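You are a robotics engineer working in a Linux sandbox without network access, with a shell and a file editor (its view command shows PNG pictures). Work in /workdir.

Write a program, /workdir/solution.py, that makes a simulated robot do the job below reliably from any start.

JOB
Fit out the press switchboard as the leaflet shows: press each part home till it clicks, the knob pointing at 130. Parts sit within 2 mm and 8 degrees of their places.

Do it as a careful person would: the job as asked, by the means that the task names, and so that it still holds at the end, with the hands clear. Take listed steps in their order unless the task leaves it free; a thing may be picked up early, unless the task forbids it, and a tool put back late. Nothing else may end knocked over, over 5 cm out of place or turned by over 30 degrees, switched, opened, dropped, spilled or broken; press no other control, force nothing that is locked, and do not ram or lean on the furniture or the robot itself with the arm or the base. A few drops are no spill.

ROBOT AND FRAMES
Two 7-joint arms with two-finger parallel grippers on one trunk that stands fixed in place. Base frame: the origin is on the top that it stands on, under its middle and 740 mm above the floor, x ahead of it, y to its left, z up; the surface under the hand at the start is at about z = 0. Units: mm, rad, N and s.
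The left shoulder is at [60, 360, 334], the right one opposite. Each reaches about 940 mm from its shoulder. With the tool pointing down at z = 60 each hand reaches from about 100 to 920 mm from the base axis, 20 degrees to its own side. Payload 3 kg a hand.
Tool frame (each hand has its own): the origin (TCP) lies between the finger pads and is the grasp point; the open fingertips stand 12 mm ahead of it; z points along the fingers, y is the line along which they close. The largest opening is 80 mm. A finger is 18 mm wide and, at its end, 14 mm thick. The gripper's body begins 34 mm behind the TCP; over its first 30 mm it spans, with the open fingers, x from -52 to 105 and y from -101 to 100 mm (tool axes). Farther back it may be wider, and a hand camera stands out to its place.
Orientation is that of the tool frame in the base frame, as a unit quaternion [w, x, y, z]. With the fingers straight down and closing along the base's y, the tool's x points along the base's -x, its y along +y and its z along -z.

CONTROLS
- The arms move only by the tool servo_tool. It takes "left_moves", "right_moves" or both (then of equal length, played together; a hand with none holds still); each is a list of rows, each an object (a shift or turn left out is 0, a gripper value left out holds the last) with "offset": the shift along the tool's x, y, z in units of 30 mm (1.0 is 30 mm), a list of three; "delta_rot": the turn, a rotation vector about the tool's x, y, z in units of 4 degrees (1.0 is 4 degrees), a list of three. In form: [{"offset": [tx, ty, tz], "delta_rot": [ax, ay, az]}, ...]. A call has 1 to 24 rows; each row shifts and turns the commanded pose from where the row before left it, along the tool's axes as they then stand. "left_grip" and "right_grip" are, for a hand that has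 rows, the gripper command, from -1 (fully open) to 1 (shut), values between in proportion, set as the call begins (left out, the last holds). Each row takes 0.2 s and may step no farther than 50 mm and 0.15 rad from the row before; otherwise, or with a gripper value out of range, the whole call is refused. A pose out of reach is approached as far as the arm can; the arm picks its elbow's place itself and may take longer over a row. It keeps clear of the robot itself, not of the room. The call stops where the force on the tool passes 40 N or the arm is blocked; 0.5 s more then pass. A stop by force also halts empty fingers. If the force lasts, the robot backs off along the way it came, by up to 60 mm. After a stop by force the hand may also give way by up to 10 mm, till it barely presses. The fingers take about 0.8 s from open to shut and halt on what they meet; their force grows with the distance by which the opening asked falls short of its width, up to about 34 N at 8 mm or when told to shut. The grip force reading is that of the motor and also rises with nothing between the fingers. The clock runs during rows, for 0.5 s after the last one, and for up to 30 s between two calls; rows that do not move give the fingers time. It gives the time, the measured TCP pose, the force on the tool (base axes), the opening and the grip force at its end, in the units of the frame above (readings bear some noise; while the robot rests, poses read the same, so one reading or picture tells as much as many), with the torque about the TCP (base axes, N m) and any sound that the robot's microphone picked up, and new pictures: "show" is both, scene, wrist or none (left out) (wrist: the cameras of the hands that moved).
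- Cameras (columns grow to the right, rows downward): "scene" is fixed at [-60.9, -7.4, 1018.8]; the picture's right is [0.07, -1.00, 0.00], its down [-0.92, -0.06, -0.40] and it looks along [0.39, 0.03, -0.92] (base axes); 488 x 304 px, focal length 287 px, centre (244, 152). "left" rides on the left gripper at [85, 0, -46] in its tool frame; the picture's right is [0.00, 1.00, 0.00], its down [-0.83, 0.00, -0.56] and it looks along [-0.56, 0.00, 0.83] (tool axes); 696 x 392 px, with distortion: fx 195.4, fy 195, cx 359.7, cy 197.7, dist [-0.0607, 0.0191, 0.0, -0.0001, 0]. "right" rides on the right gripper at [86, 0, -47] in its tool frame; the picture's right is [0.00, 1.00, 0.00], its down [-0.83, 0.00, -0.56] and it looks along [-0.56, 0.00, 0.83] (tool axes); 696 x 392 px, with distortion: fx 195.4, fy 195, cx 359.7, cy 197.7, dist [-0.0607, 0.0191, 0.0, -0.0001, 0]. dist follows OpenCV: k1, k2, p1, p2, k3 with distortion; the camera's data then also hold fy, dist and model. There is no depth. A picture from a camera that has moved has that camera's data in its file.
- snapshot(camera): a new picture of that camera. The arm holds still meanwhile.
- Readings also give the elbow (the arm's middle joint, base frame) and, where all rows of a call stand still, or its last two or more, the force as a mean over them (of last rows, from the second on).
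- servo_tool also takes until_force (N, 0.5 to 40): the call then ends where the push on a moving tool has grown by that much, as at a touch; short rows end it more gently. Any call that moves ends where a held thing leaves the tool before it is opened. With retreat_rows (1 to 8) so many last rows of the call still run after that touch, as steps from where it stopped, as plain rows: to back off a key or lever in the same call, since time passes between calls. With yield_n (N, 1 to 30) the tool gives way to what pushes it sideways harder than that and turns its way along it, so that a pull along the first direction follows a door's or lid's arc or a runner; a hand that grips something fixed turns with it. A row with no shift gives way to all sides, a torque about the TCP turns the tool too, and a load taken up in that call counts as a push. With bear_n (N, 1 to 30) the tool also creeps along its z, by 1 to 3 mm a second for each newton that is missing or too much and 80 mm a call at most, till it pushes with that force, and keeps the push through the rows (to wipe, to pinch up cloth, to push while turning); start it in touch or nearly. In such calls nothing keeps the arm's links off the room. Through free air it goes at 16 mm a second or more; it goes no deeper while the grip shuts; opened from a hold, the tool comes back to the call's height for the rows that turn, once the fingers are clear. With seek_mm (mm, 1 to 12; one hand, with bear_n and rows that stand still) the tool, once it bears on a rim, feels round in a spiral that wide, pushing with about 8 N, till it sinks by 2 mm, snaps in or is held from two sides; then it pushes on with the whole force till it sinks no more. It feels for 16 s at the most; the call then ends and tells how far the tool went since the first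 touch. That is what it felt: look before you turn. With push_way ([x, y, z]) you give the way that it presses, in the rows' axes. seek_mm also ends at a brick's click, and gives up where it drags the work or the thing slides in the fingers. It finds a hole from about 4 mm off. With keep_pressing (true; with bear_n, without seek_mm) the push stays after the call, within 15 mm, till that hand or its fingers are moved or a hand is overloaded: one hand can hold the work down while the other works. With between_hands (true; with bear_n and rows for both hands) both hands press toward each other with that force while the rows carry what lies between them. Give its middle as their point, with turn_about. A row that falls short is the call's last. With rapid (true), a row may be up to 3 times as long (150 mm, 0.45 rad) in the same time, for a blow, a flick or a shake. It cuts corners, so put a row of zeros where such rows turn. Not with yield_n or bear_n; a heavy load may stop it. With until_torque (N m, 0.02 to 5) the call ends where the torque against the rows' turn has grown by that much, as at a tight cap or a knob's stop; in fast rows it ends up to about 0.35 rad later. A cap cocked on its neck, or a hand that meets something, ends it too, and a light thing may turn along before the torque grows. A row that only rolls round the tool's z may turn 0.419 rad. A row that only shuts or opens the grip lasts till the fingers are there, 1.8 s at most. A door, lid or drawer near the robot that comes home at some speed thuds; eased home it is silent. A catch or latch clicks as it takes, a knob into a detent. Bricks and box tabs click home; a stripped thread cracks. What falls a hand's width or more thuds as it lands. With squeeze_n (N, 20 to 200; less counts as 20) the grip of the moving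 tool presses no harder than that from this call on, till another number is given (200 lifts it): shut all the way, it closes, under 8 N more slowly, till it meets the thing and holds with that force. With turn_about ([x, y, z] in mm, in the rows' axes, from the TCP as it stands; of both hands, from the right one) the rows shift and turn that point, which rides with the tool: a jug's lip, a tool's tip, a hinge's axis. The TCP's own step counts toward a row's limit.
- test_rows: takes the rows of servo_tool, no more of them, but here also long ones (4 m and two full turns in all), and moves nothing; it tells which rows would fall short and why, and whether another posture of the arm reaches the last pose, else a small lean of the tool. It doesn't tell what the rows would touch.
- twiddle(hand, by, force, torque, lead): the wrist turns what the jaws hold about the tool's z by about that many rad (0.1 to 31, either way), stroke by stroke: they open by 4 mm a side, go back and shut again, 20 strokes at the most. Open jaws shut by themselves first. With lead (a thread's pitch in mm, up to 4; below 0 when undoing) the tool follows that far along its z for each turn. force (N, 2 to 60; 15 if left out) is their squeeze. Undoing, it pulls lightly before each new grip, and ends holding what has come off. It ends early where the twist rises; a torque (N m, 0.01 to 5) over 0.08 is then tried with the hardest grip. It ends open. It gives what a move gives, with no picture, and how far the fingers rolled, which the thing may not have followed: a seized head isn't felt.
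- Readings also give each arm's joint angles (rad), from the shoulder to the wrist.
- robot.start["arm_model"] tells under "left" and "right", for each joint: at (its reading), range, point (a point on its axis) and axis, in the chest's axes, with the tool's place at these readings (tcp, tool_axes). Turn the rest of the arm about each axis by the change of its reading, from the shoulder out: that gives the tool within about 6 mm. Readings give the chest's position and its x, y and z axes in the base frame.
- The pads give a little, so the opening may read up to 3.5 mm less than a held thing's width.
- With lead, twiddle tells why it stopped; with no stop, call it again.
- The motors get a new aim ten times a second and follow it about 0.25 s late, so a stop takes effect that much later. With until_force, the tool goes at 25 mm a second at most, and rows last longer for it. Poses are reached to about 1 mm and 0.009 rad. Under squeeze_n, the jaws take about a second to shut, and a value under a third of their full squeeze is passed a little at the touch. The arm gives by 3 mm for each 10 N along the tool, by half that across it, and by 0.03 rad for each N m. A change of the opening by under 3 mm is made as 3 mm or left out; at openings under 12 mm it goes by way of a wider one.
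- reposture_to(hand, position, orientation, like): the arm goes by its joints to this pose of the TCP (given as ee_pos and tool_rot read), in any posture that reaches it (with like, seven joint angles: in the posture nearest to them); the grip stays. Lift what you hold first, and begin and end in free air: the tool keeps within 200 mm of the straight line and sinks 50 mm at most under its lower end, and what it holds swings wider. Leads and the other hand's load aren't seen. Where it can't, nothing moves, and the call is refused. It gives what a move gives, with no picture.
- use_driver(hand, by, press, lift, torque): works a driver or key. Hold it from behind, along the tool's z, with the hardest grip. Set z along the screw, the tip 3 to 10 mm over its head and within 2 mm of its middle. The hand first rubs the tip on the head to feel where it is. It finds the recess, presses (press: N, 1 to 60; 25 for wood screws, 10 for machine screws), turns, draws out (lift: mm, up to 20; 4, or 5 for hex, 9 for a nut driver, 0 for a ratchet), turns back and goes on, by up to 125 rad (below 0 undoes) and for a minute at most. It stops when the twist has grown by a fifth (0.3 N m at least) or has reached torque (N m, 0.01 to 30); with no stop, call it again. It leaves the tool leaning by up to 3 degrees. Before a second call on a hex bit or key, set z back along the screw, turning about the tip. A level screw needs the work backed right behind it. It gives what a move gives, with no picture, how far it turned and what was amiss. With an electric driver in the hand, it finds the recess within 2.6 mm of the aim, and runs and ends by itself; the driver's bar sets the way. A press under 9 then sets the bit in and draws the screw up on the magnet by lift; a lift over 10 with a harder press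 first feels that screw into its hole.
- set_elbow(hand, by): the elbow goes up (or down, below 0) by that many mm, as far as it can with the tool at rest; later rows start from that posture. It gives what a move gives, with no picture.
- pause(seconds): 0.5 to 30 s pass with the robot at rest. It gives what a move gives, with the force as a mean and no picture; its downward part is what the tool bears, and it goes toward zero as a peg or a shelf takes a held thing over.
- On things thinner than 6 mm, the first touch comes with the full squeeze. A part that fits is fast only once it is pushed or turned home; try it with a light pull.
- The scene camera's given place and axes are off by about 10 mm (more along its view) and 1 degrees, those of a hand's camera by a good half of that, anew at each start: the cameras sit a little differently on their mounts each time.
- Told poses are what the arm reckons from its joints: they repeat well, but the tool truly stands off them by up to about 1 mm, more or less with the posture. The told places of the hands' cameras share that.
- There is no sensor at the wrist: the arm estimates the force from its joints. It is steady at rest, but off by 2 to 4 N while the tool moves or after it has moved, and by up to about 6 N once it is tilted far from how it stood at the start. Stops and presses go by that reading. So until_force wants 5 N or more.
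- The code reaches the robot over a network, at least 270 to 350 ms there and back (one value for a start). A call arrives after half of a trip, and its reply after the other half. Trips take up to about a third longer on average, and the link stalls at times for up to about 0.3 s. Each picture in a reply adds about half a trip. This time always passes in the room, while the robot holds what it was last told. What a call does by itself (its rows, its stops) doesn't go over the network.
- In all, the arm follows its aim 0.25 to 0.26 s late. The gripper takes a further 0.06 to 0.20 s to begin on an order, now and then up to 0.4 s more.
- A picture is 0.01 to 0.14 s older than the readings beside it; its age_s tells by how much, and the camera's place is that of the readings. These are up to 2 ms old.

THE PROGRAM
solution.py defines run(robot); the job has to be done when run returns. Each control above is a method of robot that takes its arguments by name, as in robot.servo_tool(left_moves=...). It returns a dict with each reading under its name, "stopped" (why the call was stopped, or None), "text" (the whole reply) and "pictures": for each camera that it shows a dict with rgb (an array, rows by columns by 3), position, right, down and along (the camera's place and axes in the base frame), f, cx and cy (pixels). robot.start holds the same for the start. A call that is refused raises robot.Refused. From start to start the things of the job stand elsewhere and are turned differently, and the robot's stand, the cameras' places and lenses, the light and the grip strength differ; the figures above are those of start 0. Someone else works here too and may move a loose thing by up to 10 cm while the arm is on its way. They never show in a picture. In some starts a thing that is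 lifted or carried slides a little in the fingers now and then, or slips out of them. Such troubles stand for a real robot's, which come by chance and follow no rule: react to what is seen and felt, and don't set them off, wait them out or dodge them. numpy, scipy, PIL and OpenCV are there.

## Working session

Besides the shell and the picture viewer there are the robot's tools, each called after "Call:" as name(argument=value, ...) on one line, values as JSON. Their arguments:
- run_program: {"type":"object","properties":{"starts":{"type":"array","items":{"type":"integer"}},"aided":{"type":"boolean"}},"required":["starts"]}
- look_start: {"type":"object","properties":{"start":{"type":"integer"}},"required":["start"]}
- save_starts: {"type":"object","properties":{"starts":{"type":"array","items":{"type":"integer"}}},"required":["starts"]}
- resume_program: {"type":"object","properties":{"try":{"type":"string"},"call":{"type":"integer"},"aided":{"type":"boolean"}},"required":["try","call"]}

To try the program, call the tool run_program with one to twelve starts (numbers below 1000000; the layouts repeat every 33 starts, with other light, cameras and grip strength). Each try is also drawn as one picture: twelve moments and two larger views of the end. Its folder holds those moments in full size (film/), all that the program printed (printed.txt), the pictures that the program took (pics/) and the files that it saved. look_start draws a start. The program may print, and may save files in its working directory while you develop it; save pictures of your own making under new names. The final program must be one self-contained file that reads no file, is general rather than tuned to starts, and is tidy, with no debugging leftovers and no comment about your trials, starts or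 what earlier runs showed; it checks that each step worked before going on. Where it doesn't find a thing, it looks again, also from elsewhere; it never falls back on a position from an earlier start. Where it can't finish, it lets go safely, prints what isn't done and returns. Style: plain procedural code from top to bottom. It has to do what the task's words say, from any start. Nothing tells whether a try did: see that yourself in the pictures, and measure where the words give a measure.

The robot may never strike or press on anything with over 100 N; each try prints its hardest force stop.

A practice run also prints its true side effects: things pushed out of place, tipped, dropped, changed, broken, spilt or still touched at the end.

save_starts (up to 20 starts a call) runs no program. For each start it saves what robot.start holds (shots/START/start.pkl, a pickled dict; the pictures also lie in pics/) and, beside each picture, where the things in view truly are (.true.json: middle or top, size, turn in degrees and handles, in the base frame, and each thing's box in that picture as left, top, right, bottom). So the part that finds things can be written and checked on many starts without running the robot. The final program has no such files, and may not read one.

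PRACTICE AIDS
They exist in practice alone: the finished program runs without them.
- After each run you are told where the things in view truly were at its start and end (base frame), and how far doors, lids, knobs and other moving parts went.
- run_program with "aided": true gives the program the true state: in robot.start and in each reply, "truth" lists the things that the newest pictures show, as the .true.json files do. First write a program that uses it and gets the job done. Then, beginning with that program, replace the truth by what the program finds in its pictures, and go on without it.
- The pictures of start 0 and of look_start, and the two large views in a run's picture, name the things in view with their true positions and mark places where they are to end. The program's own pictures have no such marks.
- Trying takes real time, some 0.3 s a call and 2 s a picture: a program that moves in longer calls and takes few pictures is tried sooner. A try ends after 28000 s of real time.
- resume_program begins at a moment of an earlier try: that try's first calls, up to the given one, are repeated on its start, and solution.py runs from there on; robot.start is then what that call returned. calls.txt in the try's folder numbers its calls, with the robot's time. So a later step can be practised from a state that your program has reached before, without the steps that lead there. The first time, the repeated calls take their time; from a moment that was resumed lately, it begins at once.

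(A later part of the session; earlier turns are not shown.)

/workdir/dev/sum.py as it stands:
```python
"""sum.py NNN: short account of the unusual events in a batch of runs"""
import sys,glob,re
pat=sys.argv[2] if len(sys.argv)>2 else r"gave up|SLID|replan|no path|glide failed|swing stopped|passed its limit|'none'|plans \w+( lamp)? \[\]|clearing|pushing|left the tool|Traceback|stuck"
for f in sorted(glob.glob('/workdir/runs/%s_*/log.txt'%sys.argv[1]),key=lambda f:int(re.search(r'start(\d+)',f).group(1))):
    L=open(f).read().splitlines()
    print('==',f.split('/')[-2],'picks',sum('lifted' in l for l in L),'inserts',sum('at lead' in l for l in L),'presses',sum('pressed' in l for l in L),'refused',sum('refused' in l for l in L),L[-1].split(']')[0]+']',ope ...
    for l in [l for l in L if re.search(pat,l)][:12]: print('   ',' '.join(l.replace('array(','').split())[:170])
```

```bash
cd /workdir; python dev/sum.py 031 | cut -c1-200; grep -n "red lamp" runs/031_start53/log.txt | head; tail -32 runs/031_start53/log.txt | cut -c1-220
```

```text
== 031_start46 picks 13 inserts 8 presses 5 refused 1 [1088|100|v86] All parts have clicked home.
    [1051|96|v84] pressed [ 0.1 0.3 -0.9] [-0.1 0.1 -0. ] ['snap'] stopped in row 3 (right hand): the force on the tool passed its limit at 40 N (the readings are from after 
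== 031_start47 picks 14 inserts 9 presses 8 refused 2 [1102|97|v83] All parts have clicked home.
== 031_start48 picks 12 inserts 8 presses 8 refused 2 [1092|107|v75] All parts have clicked home.
== 031_start49 picks 12 inserts 8 presses 5 refused 0 [927|79|v72] All parts have clicked home.
== 031_start50 picks 14 inserts 8 presses 6 refused 7 [1169|107|v91] All parts have clicked home.
    [263|43|v38] glide failed left None [19.4 22.3 -6.1] [ 0. 0. -0.5]
    [265|43|v38] glide failed left None [ 30.3 31.4 -10.9] [-0. 0. 0.]
    [266|43|v38] glide failed left None [ 42.1 39.2 -12. ] [-0.1 0. 0.6]
    [266|44|v38] replan left w60 cost 8.3 c2>c2 az-0 lay [-227. 0. 13.] [-0. -1. 0.3] THEN left w44 cost 6.0 b42>c64 az90
    [686|78|v61] in hand 0.03 -139 SLID
    [686|78|v61] gave up timer 0.0 False [ 408.9 -113.5 146. ] ['snap'] None
    [1112|103|v89] pressed [ 1. 0.6 -0.5] [0.1 0.1 0.1] ['snap'] stopped in row 3 (right hand): the force on the tool passed its limit at 40 N (the readings are from after th
== 031_start51 picks 12 inserts 8 presses 8 refused 4 [1129|105|v82] All parts have clicked home.
    [1005|96|v76] pressed [-0. 0.3 1.4] [-0.1 0. -0.1] ['snap'] stopped in row 3 (left hand): the force on the tool passed its limit at 40 N (the readings are from after the 
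== 031_start52 picks 12 inserts 8 presses 8 refused 25 [1167|85|v71] All parts have clicked home.
    [824|73|v60] glide failed left stopped in row 6 (left hand): the arm was blocked (arm near the robot's body); the commanded pose is now the measured one [ 0.9 -11.3 8.7] 
    [824|73|v60] swing stopped left [-1. 0.3 2.1 2.9 -1.6 1.1 -0.7] [-1.168, 0.112, 2.293, 2.913, -1.738, 1.084, -0.452] stopped (left hand): the arm was blocked (arm near th
    [827|73|v60] glide failed left stopped in row 1 (left hand): the arm was blocked (arm near the robot's body); the commanded pose is now the measured one [ 1.1 -8.3 -13.8]
    [830|73|v60] glide failed left stopped in row 1 (left hand): the arm was blocked (arm near the robot's body); the commanded pose is now the measured one [ 1. -8.4 -13.5] 
    [831|73|v60] replan left w21 cost 5.8 c26>b68 az165
    [840|74|v60] glide failed left None [ 0.3 -0.2 0.1] [0.1 0.2 0.4]
    [843|74|v60] glide failed left None [-0. -0.1 0.2] [0.3 0.1 0.3]
    [846|74|v60] glide failed left None [ 0.3 -0.7 0.2] [ 0.2 -0.1 0.1]
    [846|74|v60] replan left w21 cost 8.4 c26>b68 az-177
    [858|74|v60] glide failed left None [ 0.1 -0.1 0.4] [-0.1 0.2 -0.2]
    [862|74|v60] glide failed left None [-0.1 0.2 0.3] [-0.1 0.2 0.2]
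    [870|74|v60] glide failed left stopped in row 12 (left hand): the arm was blocked (arm near the robot's body); the commanded pose is now the measured one [ 3.1 -4.1 5.5] 
== 031_start53 picks 7 inserts 4 presses 4 refused 0 [811|77|v91] Not done: red lamp, green lamp, knob, cover
    [617|62|v57] plans red lamp ['none']
    [617|71|v57] clearing red lamp right pushing [-92.7 -24.8 0. ] cost -19.2 b11 z 31
    [811|77|v91] plans red lamp []
== 031_start54 picks 16 inserts 8 presses 5 refused 0 [1239|130|v94] All parts have clicked home.
== 031_start55 picks 15 inserts 8 presses 6 refused 1 [1173|105|v84] All parts have clicked home.
== 031_start56 picks 15 inserts 8 presses 6 refused 0 [1114|96|v82] All parts have clicked home.
== 031_start57 picks 13 inserts 8 presses 8 refused 5 [1227|111|v75] All parts have clicked home.
    [364|65|v43] clearing timer left w44 cost 3.2 c18>b56 az-30 lay [-220. 140. 11.] [-0. -0. -1.] THEN right w44 cost 1.2 c8>c8 az-0
11:[135|16|v24] sightings red lamp [array([ -95.5, -193.3]), array([ -74.5, -125.2])]
12:[153|17|v27] measured red lamp right 0.47 (array([ -88.9, -178.2,   22.8]), array([1. , 0.1, 0.1]), [95])
21:[221|33|v38]   still red lamp 0.00 0 [0. 0. 0.] [0. 0. 0.]
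30:[277|39|v42]   still red lamp 0.00 0 [0. 0. 0.] [0. 0. 0.]
89:[564|61|v56]   still red lamp 0.46 30 [-0.4  0.2 -0. ] [-0.   0.  -0.2]
104:[617|62|v57] plans red lamp ['none']
105:[617|71|v57] clearing red lamp right pushing [-92.7 -24.8   0. ] cost -19.2 b11 z 31
106:[633|71|v58]   still red lamp 0.45 30 [-0.1 -0.3  0. ] [-0.   0.  -0.1]
111:[668|72|v61] measured red lamp right 0.02 (array([-178.3, -203.2,    7.4]), array([ 1. ,  0.2, -0. ]), [-124])
112:[693|73|v65] sightings red lamp []
[537|58|v52]   laid [0.1 0.2 0.2] [ 0.1 -0.1  0.1] None
[556|59|v55] measured timer right 0.46 (array([  20.2, -319.4,   33.2]), array([0., 1., 0.]), [212, 151, 99, 66, 62, 40, 31, -42])
[556|60|v55] plans timer ['right w44 cost 1.7 b50>c40 az-90']
[564|61|v56]   still timer 0.43 51 [ 0.1  0.2 -0.1] [ 0.  -0.1 -0.4]
[564|61|v56]   still red lamp 0.46 30 [-0.4  0.2 -0. ] [-0.   0.  -0.2]
[564|61|v56]   still green lamp 0.16 0 [-1.2 -0.1  0. ] [-0.  0.  0.]
[564|61|v56]   still knob 0.00 0 [0. 0. 0.] [0. 0. 0.]
[564|61|v56]   still cover 0.51 49 [ 0.1 -0.2  0. ] [-0. -0. -0.]
[570|61|v56]   at pick [-0.3 -0.4  0.6] [-0.1 -0.2 -0.1] None [-1.0, 0.1, 4.1]
[573|61|v56]   gripped 43.8 44.0 [-1.0, 0.1, 5.0]
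[574|61|v56]   lifted [ 0.1  0.5 13.6] [-0.1 -0.2 -0.1] None [-3.5, 0.3, 2.7]
[576|61|v56]   carry True [[384.0, -711.0, 167.0], [395.0, -676.0, 167.0], [402.0, -642.0, 167.0], [408.0, -608.0, 167.0], [411.0, -575.0, 167.0], [411.0, -544.0, 167.0], [410.0, -513.0, 152.0]]
[588|61|v57]   in hand 0.42 70 
[588|61|v57]   board 0.52 [ 0.7 -0.2 -0. ] [-0.1 -0.1 -0.1] far 0.52 [ 0.9 -0.3 -0. ] [-0.1 -0.1 -0.1] 
[592|61|v57]   at lead [-0.1  0.3 -0.4] [ 0.2  0.  -0.2] None
[600|61|v57]   pushed [ 1.4 -1.1  2.9] [ 1.   1.1 -0.2] [] stopped in row 10 (right hand): it sank and bears again, or is held from two sides; the commanded pose is now the measured one turn about the tool's z of: [4.712
[613|61|v57]   touched [-0.3  0.2  3.6] [ 0.2  0.  -0.1] [] stopped in row 11 (right hand): the force on the tool changed by as much as was asked; the commanded pose now lies on the row's line, as far along as the tool g
[615|61|v57]     heard snap press_home seat_part
[615|61|v57]   pressed [ 0.1  0.4 -0.2] [ 0.2  0.3 -0. ] ['snap'] None [-5.7, 2.0, 18.2]
[617|62|v57] plans red lamp ['none']
[617|71|v57] clearing red lamp right pushing [-92.7 -24.8   0. ] cost -19.2 b11 z 31
[633|71|v58]   still red lamp 0.45 30 [-0.1 -0.3  0. ] [-0.   0.  -0.1]
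[633|71|v58]   still green lamp 0.36 14 [-0.6 -0.2  0. ] [-0.  0. -0.]
[633|71|v58]   still cover 0.64 77 [-0.3 -0.   0. ] [ 0.  -0.   0.1]
[639|71|v58]   at pick [-0.4  0.3  0.1] [-0.1  0.1  0.2] None [-1.4, 0.7, 2.1]
[644|71|v58]   shoved [-93.8 -25.7   0.7] [-0.1  0.   0.3] None [-0.2, -0.2, 1.5]
[668|72|v61] measured red lamp right 0.02 (array([-178.3, -203.2,    7.4]), array([ 1. ,  0.2, -0. ]), [-124])
[693|73|v65] sightings red lamp []
[721|74|v73] sightings red lamp []
[762|75|v79] sightings red lamp []
[811|77|v91] sightings red lamp []
[811|77|v91] plans red lamp []
```

Call:
run_program(starts=[43,58,59,60,61,62,63,64,65], aided=true)

```text
start 43: the program ran to its end; ended at 830 s after 395 calls; force stops 0; side effects: none; picture: runs/032_start43/film.png
truly, at the start (base frame, mm): fuse carrier middle [419.0, -269.0, 35.0], turned -154.0 degrees; fuse carrier middle [204.0, -537.0, 19.0], turned 162.0 degrees; heater relay middle [443.0, -91.0, 27.0], turned 91.0 degrees; press timer middle [202.0, -395.0, 29.0], turned -180.0 degrees; red pilot lamp middle [145.0, -864.0, 11.0], turned -138.0 degrees; green pilot lamp middle [262.0, -658.0, 23.0], turned 50.0 degrees; heat knob middle [313.0, -880.0, 10.0], turned -61.0 degrees; terminal cover middle [347.0, -733.0, 23.0], turned -153.0 degrees; press switchboard middle [365.0, -470.0, 41.0], turned -90.0 degrees; blue work shorts middle [626.0, -130.0, 33.0], its own corners (two of the hem, then the upper outer ends) [[574.0, -122.0, 1.0], [579.0, -239.0, 1.0], [687.0, -253.0, 3.0], [714.0, -104.0, 3.0]], the middle of its top edge [643.0, -208.0, 1.0], 18% lying open; electrical parts board middle [365.0, -470.0, 13.0], turned -90.0 degrees; green tray middle [380.0, 192.0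, 20.0], turned -90.0 degrees
truly, at the end (base frame, mm): fuse carrier middle [418.0, -269.0, 35.0], turned -155.0 degrees; fuse carrier middle [262.0, -130.0, 24.0], turned 0.0 degrees; heater relay middle [443.0, -91.0, 27.0], turned 91.0 degrees; press timer middle [202.0, -395.0, 29.0], turned -180.0 degrees; red pilot lamp middle [145.0, -864.0, 11.0], turned -138.0 degrees; green pilot lamp middle [262.0, -658.0, 23.0], turned 50.0 degrees; heat knob middle [313.0, -880.0, 10.0], turned -61.0 degrees; terminal cover middle [347.0, -733.0, 23.0], turned -153.0 degrees; pressed foil bowl middle [303.0, 791.0, 17.0], turned -90.0 degrees
Not done: fuse, fuse, relay, timer, red lamp, green lamp, knob, cover

start 58: the program ran to its end; ended at 1104 s after 536 calls; force stops 0; side effects: none; picture: runs/032_start58/film.png
truly, at the start (base frame, mm): fuse carrier middle [361.0, 171.0, 24.0], turned 14.0 degrees; fuse carrier middle [183.0, 89.0, 12.0], turned 170.0 degrees; heater relay middle [377.0, 284.0, 27.0], turned -132.0 degrees; press timer middle [212.0, 257.0, 31.0], turned 180.0 degrees; red pilot lamp middle [264.0, -229.0, 23.0], turned -120.0 degrees; green pilot lamp middle [212.0, -325.0, 11.0], turned -11.0 degrees; heat knob middle [276.0, -325.0, 22.0], turned -72.0 degrees; terminal cover middle [357.0, -285.0, 23.0], turned -39.0 degrees; switchboard leaflet middle [630.0, -231.0, 133.0], turned -89.0 degrees; blue work shorts middle [626.0, 319.0, 33.0], its own corners (two of the hem, then the upper outer ends) [[574.0, 328.0, 1.0], [579.0, 211.0, 1.0], [687.0, 197.0, 3.0], [714.0, 346.0, 3.0]], the middle of its top edge [642.0, 241.0, 1.0], 18% lying open; press switchboard middle [365.0, -20.0, 41.0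], turned -90.0 degrees
truly, at the end (base frame, mm): fuse carrier middle [404.0, 92.0, 74.0], turned 90.0 degrees; fuse carrier middle [404.0, 42.0, 74.0], turned -90.0 degrees; heater relay middle [409.0, -30.0, 82.0], turned -90.0 degrees; press timer middle [410.0, -112.0, 89.0], turned -90.0 degrees; red pilot lamp middle [316.0, 92.0, 70.0], turned -177.0 degrees; green pilot lamp middle [316.0, 42.0, 70.0], turned 91.0 degrees; heat knob middle [313.0, -30.0, 65.0], turned -89.0 degrees; terminal cover middle [313.0, -112.0, 63.0], turned -89.0 degrees
All parts have clicked home.

start 59: the program ran to its end; ended at 1123 s after 537 calls; force stops 0; side effects: none; picture: runs/032_start59/film.png
truly, at the start (base frame, mm): fuse carrier middle [449.0, 256.0, 24.0], turned -90.0 degrees; fuse carrier middle [292.0, 436.0, 24.0], turned 60.0 degrees; heater relay middle [385.0, 377.0, 27.0], turned 110.0 degrees; press timer middle [219.0, 180.0, 33.0], turned -180.0 degrees; switchboard leaflet middle [623.0, -128.0, 133.0], turned -92.0 degrees; blue work shorts middle [626.0, 419.0, 33.0], its own corners (two of the hem, then the upper outer ends) [[574.0, 428.0, 1.0], [579.0, 311.0, 1.0], [687.0, 297.0, 3.0], [714.0, 446.0, 3.0]], the middle of its top edge [642.0, 341.0, 1.0], 18% lying open; press switchboard middle [365.0, 80.0, 41.0], turned -90.0 degrees; electrical parts board middle [365.0, 80.0, 13.0], turned -90.0 degrees
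truly, at the end (base frame, mm): fuse carrier middle [405.0, 192.0, 74.0], turned 90.0 degrees; fuse carrier middle [406.0, 142.0, 74.0], turned 90.0 degrees; heater relay middle [410.0, 70.0, 82.0], turned -90.0 degrees; press timer middle [411.0, -11.0, 89.0], turned -90.0 degrees; red pilot lamp middle [317.0, 192.0, 70.0], turned -155.0 degrees; green pilot lamp middle [317.0, 142.0, 70.0], turned 62.0 degrees; heat knob middle [313.0, 70.0, 65.0], turned -90.0 degrees; terminal cover middle [313.0, -12.0, 63.0], turned -90.0 degrees
All parts have clicked home.

start 60: the program ran to its end; ended at 1248 s after 595 calls; force stops 2, the hardest at 40 N; side effects: none; picture: runs/032_start60/film.png
truly, at the start (base frame, mm): fuse carrier middle [462.0, 349.0, 24.0], turned 161.0 degrees; fuse carrier middle [244.0, 231.0, 24.0], turned -97.0 degrees; heater relay middle [432.0, 237.0, 27.0], turned 158.0 degrees; press timer middle [203.0, 154.0, 29.0], turned -180.0 degrees; red pilot lamp middle [233.0, -192.0, 23.0], turned -151.0 degrees; green pilot lamp middle [212.0, -339.0, 11.0], turned -8.0 degrees; heat knob middle [285.0, -390.0, 22.0], turned -25.0 degrees; terminal cover middle [362.0, -208.0, 23.0], turned -10.0 degrees; switchboard leaflet middle [625.0, -214.0, 133.0], turned -89.0 degrees; blue work shorts middle [626.0, 320.0, 33.0], its own corners (two of the hem, then the upper outer ends) [[573.0, 328.0, 1.0], [578.0, 211.0, 1.0], [687.0, 197.0, 3.0], [714.0, 346.0, 3.0]], the middle of its top edge [642.0, 242.0, 1.0], 18% lying open; press switchboard middle [365.0, -20.0, 41.0], turned -90.0 degrees; electrical parts board middle [365.0, -20.0, 13.0], turned -90.0 degrees
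truly, at the end (base frame, mm): fuse carrier middle [406.0, 42.0, 74.0], turned 90.0 degrees; fuse carrier middle [406.0, 92.0, 74.0], turned 90.0 degrees; heater relay middle [410.0, -30.0, 82.0], turned -90.0 degrees; press timer middle [410.0, -112.0, 89.0], turned -90.0 degrees; red pilot lamp middle [317.0, 92.0, 70.0], turned -28.0 degrees; green pilot lamp middle [317.0, 42.0, 70.0], turned -2.0 degrees; heat knob middle [313.0, -30.0, 65.0], turned -91.0 degrees; terminal cover middle [313.0, -112.0, 63.0], turned 90.0 degrees
All parts have clicked home.

start 61: the program ran to its end; ended at 1225 s after 611 calls; force stops 1, the hardest at 40 N; side effects: none; picture: runs/032_start61/film.png
truly, at the start (base frame, mm): fuse carrier middle [138.0, -218.0, 12.0], turned 177.0 degrees; fuse carrier middle [275.0, -27.0, 24.0], turned 12.0 degrees; heater relay middle [211.0, -17.0, 27.0], turned 157.0 degrees; press timer middle [262.0, -135.0, 49.0], turned 43.0 degrees; red pilot lamp middle [149.0, -641.0, 15.0], turned -137.0 degrees; green pilot lamp middle [138.0, -730.0, 11.0], turned 129.0 degrees; heat knob middle [220.0, -585.0, 22.0], turned 55.0 degrees; terminal cover middle [317.0, -638.0, 23.0], turned 126.0 degrees; blue work shorts middle [576.0, -31.0, 33.0], its own corners (two of the hem, then the upper outer ends) [[524.0, -22.0, 1.0], [529.0, -139.0, 1.0], [637.0, -153.0, 3.0], [664.0, -4.0, 3.0]], the middle of its top edge [592.0, -109.0, 1.0], 18% lying open
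truly, at the end (base frame, mm): fuse carrier middle [356.0, -258.0, 74.0], turned -90.0 degrees; fuse carrier middle [355.0, -308.0, 74.0], turned 90.0 degrees; heater relay middle [360.0, -380.0, 82.0], turned -90.0 degrees; press timer middle [361.0, -462.0, 89.0], turned -90.0 degrees; red pilot lamp middle [267.0, -258.0, 70.0], turned 29.0 degrees; green pilot lamp middle [267.0, -308.0, 70.0], turned -92.0 degrees; heat knob middle [263.0, -380.0, 65.0], turned -90.0 degrees; terminal cover middle [263.0, -462.0, 63.0], turned 90.0 degrees; wooden stacking cup middle [260.0, 640.0, 17.0], turned -90.0 degrees
All parts have clicked home.

start 62: the program ran to its end; ended at 1166 s after 611 calls; force stops 1, the hardest at 40 N; side effects: none; picture: runs/032_start62/film.png
truly, at the start (base frame, mm): fuse carrier middle [478.0, 303.0, 24.0], turned -180.0 degrees; fuse carrier middle [211.0, 274.0, 14.0], turned 177.0 degrees; heater relay middle [211.0, 144.0, 23.0], turned 180.0 degrees; press timer middle [355.0, 444.0, 34.0], turned 90.0 degrees; red pilot lamp middle [255.0, -340.0, 11.0], turned 135.0 degrees; green pilot lamp middle [236.0, -134.0, 23.0], turned -41.0 degrees; heat knob middle [244.0, -197.0, 22.0], turned 30.0 degrees; terminal cover middle [458.0, -156.0, 23.0], turned 167.0 degrees; switchboard leaflet middle [627.0, -93.0, 133.0], turned -90.0 degrees; press switchboard middle [365.0, 80.0, 41.0], turned -90.0 degrees; blue work shorts middle [626.0, 419.0, 33.0], its own corners (two of the hem, then the upper outer ends) [[574.0, 428.0, 1.0], [579.0, 311.0, 1.0], [687.0, 297.0, 3.0], [714.0, 446.0, 3.0]], the middle of its top edge [642.0, 341.0, 1.0], 18% lying open; electrical parts board middle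 [365.0, 80.0, 13.0], turned -90.0 degrees
truly, at the end (base frame, mm): fuse carrier middle [408.0, 192.0, 74.0], turned -90.0 degrees; fuse carrier middle [408.0, 142.0, 74.0], turned 90.0 degrees; heater relay middle [412.0, 70.0, 82.0], turned -90.0 degrees; press timer middle [411.0, -13.0, 89.0], turned -90.0 degrees; red pilot lamp middle [319.0, 192.0, 70.0], turned 40.0 degrees; green pilot lamp middle [319.0, 142.0, 70.0], turned -163.0 degrees; heat knob middle [315.0, 70.0, 65.0], turned -89.0 degrees; terminal cover middle [314.0, -12.0, 63.0], turned -90.0 degrees
All parts have clicked home.

start 63: the program ran to its end; ended at 1051 s after 526 calls; force stops 0; side effects: none; picture: runs/032_start63/film.png
truly, at the start (base frame, mm): fuse carrier middle [303.0, -225.0, 24.0], turned -90.0 degrees; fuse carrier middle [212.0, -383.0, 20.0], turned -133.0 degrees; heater relay middle [291.0, -129.0, 27.0], turned -19.0 degrees; press timer middle [375.0, -119.0, 34.0], turned 117.0 degrees; red pilot lamp middle [185.0, -749.0, 11.0], turned 173.0 degrees; green pilot lamp middle [244.0, -660.0, 23.0], turned 126.0 degrees; heat knob middle [253.0, -775.0, 22.0], turned 50.0 degrees; terminal cover middle [454.0, -686.0, 23.0], turned -24.0 degrees; blue work shorts middle [626.0, -130.0, 33.0], its own corners (two of the hem, then the upper outer ends) [[574.0, -122.0, 1.0], [579.0, -239.0, 1.0], [687.0, -253.0, 3.0], [714.0, -104.0, 3.0]], the middle of its top edge [643.0, -208.0, 1.0], 18% lying open; green tray middle [380.0, 192.0, 20.0], turned -90.0 degrees
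truly, at the end (base frame, mm): fuse carrier middle [406.0, -408.0, 74.0], turned 90.0 degrees; fuse carrier middle [406.0, -358.0, 74.0], turned 90.0 degrees; heater relay middle [411.0, -480.0, 82.0], turned -90.0 degrees; press timer middle [411.0, -562.0, 89.0], turned -90.0 degrees; red pilot lamp middle [317.0, -358.0, 70.0], turned 122.0 degrees; green pilot lamp middle [317.0, -408.0, 70.0], turned -90.0 degrees; heat knob middle [313.0, -480.0, 65.0], turned -90.0 degrees; terminal cover middle [313.0, -562.0, 63.0], turned -91.0 degrees
All parts have clicked home.

start 64: the program ran to its end; ended at 1070 s after 524 calls; force stops 1, the hardest at 49 N; side effects: none; picture: runs/032_start64/film.png
truly, at the start (base frame, mm): fuse carrier middle [201.0, 140.0, 14.0], turned 142.0 degrees; fuse carrier middle [234.0, 263.0, 24.0], turned -68.0 degrees; heater relay middle [232.0, 327.0, 27.0], turned -165.0 degrees; press timer middle [377.0, 394.0, 34.0], turned 133.0 degrees; red pilot lamp middle [191.0, -56.0, 11.0], turned -122.0 degrees; green pilot lamp middle [231.0, -113.0, 23.0], turned 88.0 degrees; heat knob middle [253.0, -327.0, 10.0], turned -109.0 degrees; terminal cover middle [383.0, -121.0, 23.0], turned 65.0 degrees; switchboard leaflet middle [619.0, -107.0, 133.0], turned -90.0 degrees; blue work shorts middle [626.0, 420.0, 33.0], its own corners (two of the hem, then the upper outer ends) [[573.0, 428.0, 1.0], [578.0, 311.0, 1.0], [687.0, 297.0, 3.0], [714.0, 446.0, 3.0]], the middle of its top edge [642.0, 342.0, 1.0], 18% lying open; press switchboard middle [365.0, 80.0, 41.0], turned -90.0 degrees; electrical parts board middle [365.0, 80.0, 13.0], turned -90.0 degrees
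truly, at the end (base frame, mm): fuse carrier middle [406.0, 142.0, 74.0], turned 90.0 degrees; fuse carrier middle [405.0, 192.0, 74.0], turned 90.0 degrees; heater relay middle [410.0, 70.0, 82.0], turned -90.0 degrees; press timer middle [411.0, -12.0, 89.0], turned -90.0 degrees; red pilot lamp middle [317.0, 192.0, 70.0], turned 8.0 degrees; green pilot lamp middle [317.0, 142.0, 70.0], turned 174.0 degrees; heat knob middle [313.0, 70.0, 65.0], turned -90.0 degrees; terminal cover middle [313.0, -12.0, 63.0], turned -90.0 degrees
All parts have clicked home.

start 65: the program ran to its end; ended at 867 s after 444 calls; force stops 0; side effects: none; picture: runs/032_start65/film.png
truly, at the start (base frame, mm): fuse carrier middle [337.0, -13.0, 14.0], turned 112.0 degrees; fuse carrier middle [234.0, -111.0, 24.0], turned -86.0 degrees; heater relay middle [322.0, -245.0, 27.0], turned 168.0 degrees; press timer middle [173.0, -171.0, 34.0], turned 171.0 degrees; red pilot lamp middle [180.0, -576.0, 23.0], turned 173.0 degrees; green pilot lamp middle [213.0, -711.0, 23.0], turned 116.0 degrees; heat knob middle [263.0, -783.0, 22.0], turned -104.0 degrees; terminal cover middle [300.0, -630.0, 23.0], turned -144.0 degrees; blue work shorts middle [576.0, -81.0, 33.0], its own corners (two of the hem, then the upper outer ends) [[524.0, -72.0, 1.0], [529.0, -189.0, 1.0], [637.0, -203.0, 3.0], [664.0, -54.0, 3.0]], the middle of its top edge [592.0, -159.0, 1.0], 18% lying open
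truly, at the end (base frame, mm): fuse carrier middle [356.0, -358.0, 74.0], turned 90.0 degrees; fuse carrier middle [355.0, -308.0, 74.0], turned 90.0 degrees; heater relay middle [360.0, -430.0, 82.0], turned -90.0 degrees; press timer middle [360.0, -512.0, 89.0], turned -90.0 degrees; red pilot lamp middle [267.0, -308.0, 70.0], turned 90.0 degrees; green pilot lamp middle [267.0, -358.0, 70.0], turned -51.0 degrees; heat knob middle [263.0, -430.0, 65.0], turned -92.0 degrees; terminal cover middle [263.0, -512.0, 63.0], turned -90.0 degrees; wooden stacking cup middle [260.0, 590.0, 17.0], turned -90.0 degrees
All parts have clicked home.
```

```bash
cd /workdir; python dev/sum.py 032 | cut -c1-190; grep -n -i "limit" runs/032_start62/calls.txt runs/032_start64/calls.txt | cut -c1-250 | head
```

```text
== 032_start43 picks 13 inserts 0 presses 0 refused 0 [820|155|v88] Not done: fuse, fuse, relay, timer, red lamp, green lamp, knob, cover
    [685|137|v79] gave up fuse 8.0 False [ 265. -126.2 122.9] [] stopped in row 5 (left hand): the held thing left the tool; the commanded pose is now the measured one
== 032_start58 picks 13 inserts 8 presses 6 refused 2 [1094|93|v80] All parts have clicked home.
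    [208|26|v37] plans fuse ['right w60 cost 7.6 b2>b2 az-120 lay [-64. 334. 25.] [-0. -1. 0.3] THEN left w44 cost 4.2 b50>c56 az90', 'none']
    [276|29|v41] plans fuse ['left w44 cost 4.1 b54>c52 az90', 'none']
    [342|30|v43] plans fuse ['none']
    [342|33|v43] clearing fuse left pushing [17. 17. 0.] cost -14.3 c11 z 30
    [944|86|v70] gave up knob 0.0 False [ 274.1 -324.9 113.1] ['snap'] stopped in row 5 (left hand): the held thing left the tool; the commanded pose is now the measured one
== 032_start59 picks 13 inserts 8 presses 6 refused 2 [1112|93|v75] All parts have clicked home.
    [336|28|v40] glide failed left None [-0.8 -0.2 -0.6] [ 0.2 -0.2 0. ]
== 032_start60 picks 13 inserts 9 presses 8 refused 5 [1237|91|v82] All parts have clicked home.
    [295|28|v40] in hand 0.19 -42 SLID
    [295|29|v40] replan left w44 cost 6.5 b42>b42 az60 lay [ -4. 334. 25.] [-0. 1. 0.3] THEN left w44 cost 4.1 b50>c56 az90
    [1094|83|v75] pressed [ 0.3 -0.1 1.7] [0.1 0.1 0.2] ['snap'] stopped in row 3 (left hand): the force on the tool passed its limit at 40 N (the readings are from after the
    [1166|88|v79] pressed [0.4 0.5 0.1] [ 0.2 -0. 0.1] ['snap'] stopped in row 3 (left hand): the force on the tool passed its limit at 40 N (the readings are from after the 
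== 032_start61 picks 13 inserts 8 presses 5 refused 1 [1212|119|v97] All parts have clicked home.
    [196|24|v37] plans fuse ['right w44 cost 4.9 b42>c64 az90', 'none']
    [264|25|v39] plans fuse ['none']
    [264|30|v39] clearing fuse left pushing [ 0. 72. 0.] cost -9.4 c26 z 34
    [365|37|v52] plans fuse ['none']
    [365|43|v52] clearing fuse left pushing [-24.8 92.7 0. ] cost -13.5 b26 z 32
    [1212|119|v97] pushed [-0. 0.1 0.1] [-0.4 0.1 0.2] ['snap'] stopped in row 10 (right hand): the force on the tool passed its limit at 40 N (the readings are from after th
== 032_start62 picks 16 inserts 11 presses 7 refused 0 [1155|103|v94] All parts have clicked home.
    [1036|94|v84] pushed [ 5.3 7. 14.5] [ 0.1 -0.2 -0.7] [] stopped in row 10 (left hand): the force on the tool passed its limit at 40 N (the readings are from after the sto
    [1048|97|v85] replan left w59 cost 1.4 b4>b4 az-60 lay [ -0. -200. 12.] [-0. -0. -1.] THEN left w59 cost 0.6 b4>b4 az-1
== 032_start63 picks 11 inserts 10 presses 6 refused 0 [1044|82|v85] All parts have clicked home.
    [193|27|v37] plans fuse ['right w60 cost 9.0 b10>b10 az-150 lay [-246. -204. 13.] [-0. -1. 0.3] THEN right w44 cost 5.1 b42>c64 az90', 'none']
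    [264|31|v41] plans fuse ['right w44 cost 4.9 b42>c64 az90', 'none']
    [330|32|v43] plans fuse ['none']
    [330|37|v43] clearing fuse right pushing [ -0. -120. 0.] cost -4.4 c11 z 33
    [345|37|v43] plans fuse ['none']
    [345|42|v43] clearing fuse right pushing [ -0. -120. 0.] cost -4.2 c11 z 32
    [520|54|v54] in hand 0.25 -18 SLID
    [520|55|v54] replan right w44 cost 7.4 b50>b50 az30 lay [-226. 356. 13.] [-0. -1. 0.3] THEN right w44 cost 5.0 c30>b76 az90
== 032_start64 picks 11 inserts 8 presses 8 refused 3 [1061|95|v71] All parts have clicked home.
    [327|50|v39] clearing fuse right pushing [ -0. -48. 0.] cost -9.8 b11 z 30
    [971|91|v68] glide failed left None [ 12.1 26.1 -57.5] [ 5.8 -1.4 -5.1]
    [982|91|v68] glide failed right stopped in row 11 (left hand): the force on the tool passed its limit at 49 N (the readings are from after the stop); the commanded pose i
== 032_start65 picks 11 inserts 8 presses 6 refused 0 [851|64|v67] All parts have clicked home.
```

```bash
cd /workdir; awk -F'[[|]' '$2>930 && $2<1010' runs/032_start64/log.txt | cut -c1-260; echo; awk -F'[[|]' '$2>985 && $2<1060' runs/032_start62/log.txt | cut -c1-300
```

```text
[937|90|v66]   at pick [ 0.5 -0.2  0.2] [-0.   0.1  0.2] None [0.0, 0.2, 0.5]
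[940|90|v66]   gripped 30.4 32.0 [0.1, 0.6, 0.8]
[941|90|v66]   lifted [ 0.2 -0.3 14.5] [ 0.1  0.1 -0.1] None [-0.2, 1.8, -1.5]
[943|90|v66]   carry True [[285.0, -224.0, 178.0], [304.0, -136.0, 178.0], [314.0, -57.0, 178.0], [316.0, 14.0, 178.0], [313.0, 76.0, 118.0]]
[951|90|v67]   in hand 0.59 113 
[951|91|v67]   board 0.62 [0.1 0.  0.3] [0.  0.  0.2] far 0.62 [0.2 0.1 0.2] [0.  0.  0.2] 
[954|91|v68]   pointer [(96, np.float64(-1.2)), (96, np.float64(-1.2)), (94, np.float64(-1.2))] [-0.7 -0.1 -0.1] [ 0.  -0.3 -1.2] 0.54
[956|91|v68]   at lead [-0.5  0.4  1. ] [0.  0.2 0.2] None
[963|91|v68]   pushed [-0.1  0.   0.9] [-0.  0. -1.] [] stopped in row 10 (left hand): it sank and bears again, or is held from two sides; the commanded pose is now the measured one  a turn about the tool's z of: [2.269, -5.061] / the left tool went since the 
[968|91|v68] refused left [-1.08, 0.78, 1.39, 2.81, -1.66, 0.3, -2.75] [-1.34, 0.99, 2.0, 2.89, -1.41, 0.4, -2.41] it found no way there; nothing moved
[971|91|v68] glide failed left None [ 12.1  26.1 -57.5] [ 5.8 -1.4 -5.1]
[975|91|v68] refused right [-0.07, -0.01, 0.5, 2.03, -0.28, 1.09, -0.79] [0.3, 0.27, 0.71, 2.39, -0.33, 0.57, -0.82] it found no way there; nothing moved
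[982|91|v68] glide failed right stopped in row 11 (left hand): the force on the tool passed its limit at 49 N (the readings are from after the stop); the commanded pose is now the measured one [ 50.1 -20.   27.3] [ 0.5  3.9 -1.6]
[994|92|v69]   pointer [(77, np.float64(-2.0)), (77, np.float64(-2.0)), (77, np.float64(-2.9))] [-0.1 -0.   0.4] [-0.6 -0.5 -2. ] 0.57
[1000|92|v69]   touched [-0.  -0.   0.5] [ 0.  -0.  -0.3] [] stopped in row 14 (right hand): the force on the tool changed by as much as was asked; the commanded pose now lies on the row's line, as far along as the tool got [1.3, -1.8, -0.8]
[1003|92|v69]     heard snap press_home seat_part
[1003|92|v69]   pressed [ 0.1  0.1 -0.7] [ 0.  -0.  -0.1] ['snap'] None [-1.8, -7.6, 18.2]
[1005|94|v69] plans cover ['right w59 cost 4.0 b32>b32 az-180']

[995|93|v82] measured cover right 0.63 (array([  40.3, -239.4,   22.8]), array([ 0.,  0., -1.]), [257, 257, 137, 137, 104, 104, 51, 51])
[995|94|v82] plans cover ['left w59 cost 0.7 b4>b4 az-1']
[1012|94|v83]   still cover 0.58 78 [-0.3  0.2  0.1] [0.  0.  0.2]
[1018|94|v83]   at pick [-0.2 -0.2  0.2] [ 0.1 -0.2 -0. ] None [-0.7, 2.0, 0.8]
[1020|94|v83]   gripped 58.4 59.0 [-0.7, 1.8, 1.0]
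[1021|94|v83]   lifted [ 0.  -0.1 13.9] [ 0.1 -0.2 -0. ] None [-1.7, 0.5, -0.3]
[1023|94|v83]   carry True [[372.0, -106.0, 174.0], [342.0, -56.0, 174.0], [314.0, -12.0, 114.0]]
[1028|94|v84]   in hand 0.53 83 
[1028|94|v84]   board 0.42 [0.9 0.4 0.2] [ 0.1 -0.  -0.1] far 0.42 [1.2 0.5 0.1] [ 0.1 -0.  -0.1] 
[1030|94|v84]   at lead [-0.  -0.1  0.1] [-0.3 -0.1 -0.3] None
[1036|94|v84]   pushed [ 5.3  7.  14.5] [ 0.1 -0.2 -0.7] [] stopped in row 10 (left hand): the force on the tool passed its limit at 40 N (the readings are from after the stop); the commanded pose is now the measured one  the first touch: [5.0, 7.4, -0.1] / chest position: [0.2, 0.1, 334.2] / chest 
[1038|94|v85]   in hand 0.58 98 
[1038|95|v85]   board 0.43 [0.9 0.4 0. ] [ 0.1 -0.  -0. ] far 0.44 [1.2 0.5 0. ] [ 0.1 -0.1 -0. ] 
[1041|95|v85]   at lead [0.1 0.5 0.1] [ 0.1 -0.2 -0.3] None
[1047|95|v85]   pushed [ 0.   5.1 14.2] [-1.  -0.5  0.1] [] stopped in row 10 (left hand): it sank and bears again, or is held from two sides; the commanded pose is now the measured one , -1.222] / the left tool went since the first touch: [-0.7, 5.1, -0.5] / chest position: [0.2, 0.1, 334.2] / ches
[1048|97|v85] replan left w59 cost 1.4 b4>b4 az-60 lay [  -0. -200.   12.] [-0. -0. -1.] THEN left w59 cost 0.6 b4>b4 az-1
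[1048|98|v85]   carry True [[331.0, -42.0, 174.0], [348.0, -80.0, 174.0], [366.0, -121.0, 114.0]]
```

```bash
cd /workdir; cat tmp/ref.py | head -40; head -c 1500 runs/032_start64/calls.txt; grep -h "refused" runs/03[012]_*/log.txt | sed 's/.*\] //' | sort | uniq -c | sort -rn | head; ls runs/032_start64/film
```

```text
import sys; sys.path.insert(0,'/workdir/dev')
from lib import *
np.set_printoptions(precision=1)
seen=set(); out=[]
for f in sorted(glob.glob('/workdir/runs/023_*/log.txt')+glob.glob('/workdir/runs/019_*/log.txt')):
    L=open(f).read().splitlines()
    for k,l in enumerate(L):
        m=re.search(r'refused (\w+) (\[.*?\]) (\[.*?\]) (.*)',l)
        if m:
            h,a,b=m.group(1),np.array(eval(m.group(2))),np.array(eval(m.group(3)))
            key=(h,*np.round(b*2))
            if key in seen: continue
            seen.add(key)
            q=np.linspace(a,b,12); fr=link_frames(h,q); w=fr[4][0]
            do=np.linalg.norm(w-SHOULDER[other(h)],axis=1); ds=np.linalg.norm(w-SHOULDER[h],axis=1)
            if do.min()<277: continue
            nx=L[k+1] if k+1<len(L) else ''
            out.append('%s%s %s w %s own %.0f/%.0f/%.0f q6 %.1f/%.1f %s'%(f.split('/')[-2][9:],h[0],b,w[-1].round().astype(int),ds[0],ds.min(),ds[-1],a[5],b[5],('FAIL '+('body' if 'body' in nx else nx.split('glide failed')[1][:30])) if 'glide failed' in nx else ''))
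print('\n'.join(' '.join(o.split()) for o in out))
1 1.9 s servo_tool
2 3.9 s servo_tool
3 6.4 s reposture_to
4 7.9 s reposture_to
5 10.1 s reposture_to
6 10.5 s snapshot
7 13.3 s reposture_to
8 13.7 s snapshot
9 15.7 s reposture_to
10 16.1 s snapshot
11 19.5 s reposture_to
12 19.8 s snapshot
13 23.0 s reposture_to
14 23.4 s snapshot
15 25.8 s reposture_to
16 26.1 s snapshot
17 28.1 s reposture_to
18 31.7 s reposture_to
19 34.3 s reposture_to
20 36.9 s reposture_to
21 37.3 s snapshot
22 39.4 s reposture_to
23 39.8 s snapshot
24 43.2 s reposture_to
25 43.6 s snapshot
26 46.2 s reposture_to
27 46.5 s snapshot
28 48.9 s reposture_to
29 49.3 s snapshot
30 52.3 s reposture_to
31 52.7 s snapshot
32 59.5 s reposture_to
33 61.9 s reposture_to
34 63.5 s reposture_to
35 66.1 s reposture_to
36 66.4 s snapshot
37 71.2 s reposture_to
38 71.5 s snapshot
39 74.4 s reposture_to
40 80.2 s reposture_to
41 80.6 s snapshot
42 85.8 s reposture_to
43 86.2 s snapshot
44 88.9 s reposture_to
45 91.4 s reposture_to
46 91.7 s snapshot
47 94.3 s reposture_to
48 97.7 s reposture_to
49 98.1 s snapshot
50 101.8 s reposture_to
51 102.2 s snapshot
52 104.1 s reposture_to
53 105.7 s reposture_to
54 106.1 s snapshot
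55 108.8 s reposture_to
56 111.2 s reposture_to
57 111.5 s snapshot
58 114.9 s reposture_to
59 117.5 s reposture_to
60 119.8 s reposture_to
61 122.2 s reposture_to
62 122.6 s snapshot
63 125.3 s reposture_to
64 125.6 s snapshot
65 128.5 s reposture_to
66 132.6 s reposture_to
67 132.9 s snapshot
68 136.4 s reposture_to
69 138.9 s reposture_to
70 139     92 it found no way there; nothing moved
00_0s.png
01_37s.png
02_80s.png
03_117s.png
04_171s.png
05_241s.png
06_381s.png
07_526s.png
08_683s.png
09_801s.png
10_937s.png
11_1070s.png
```

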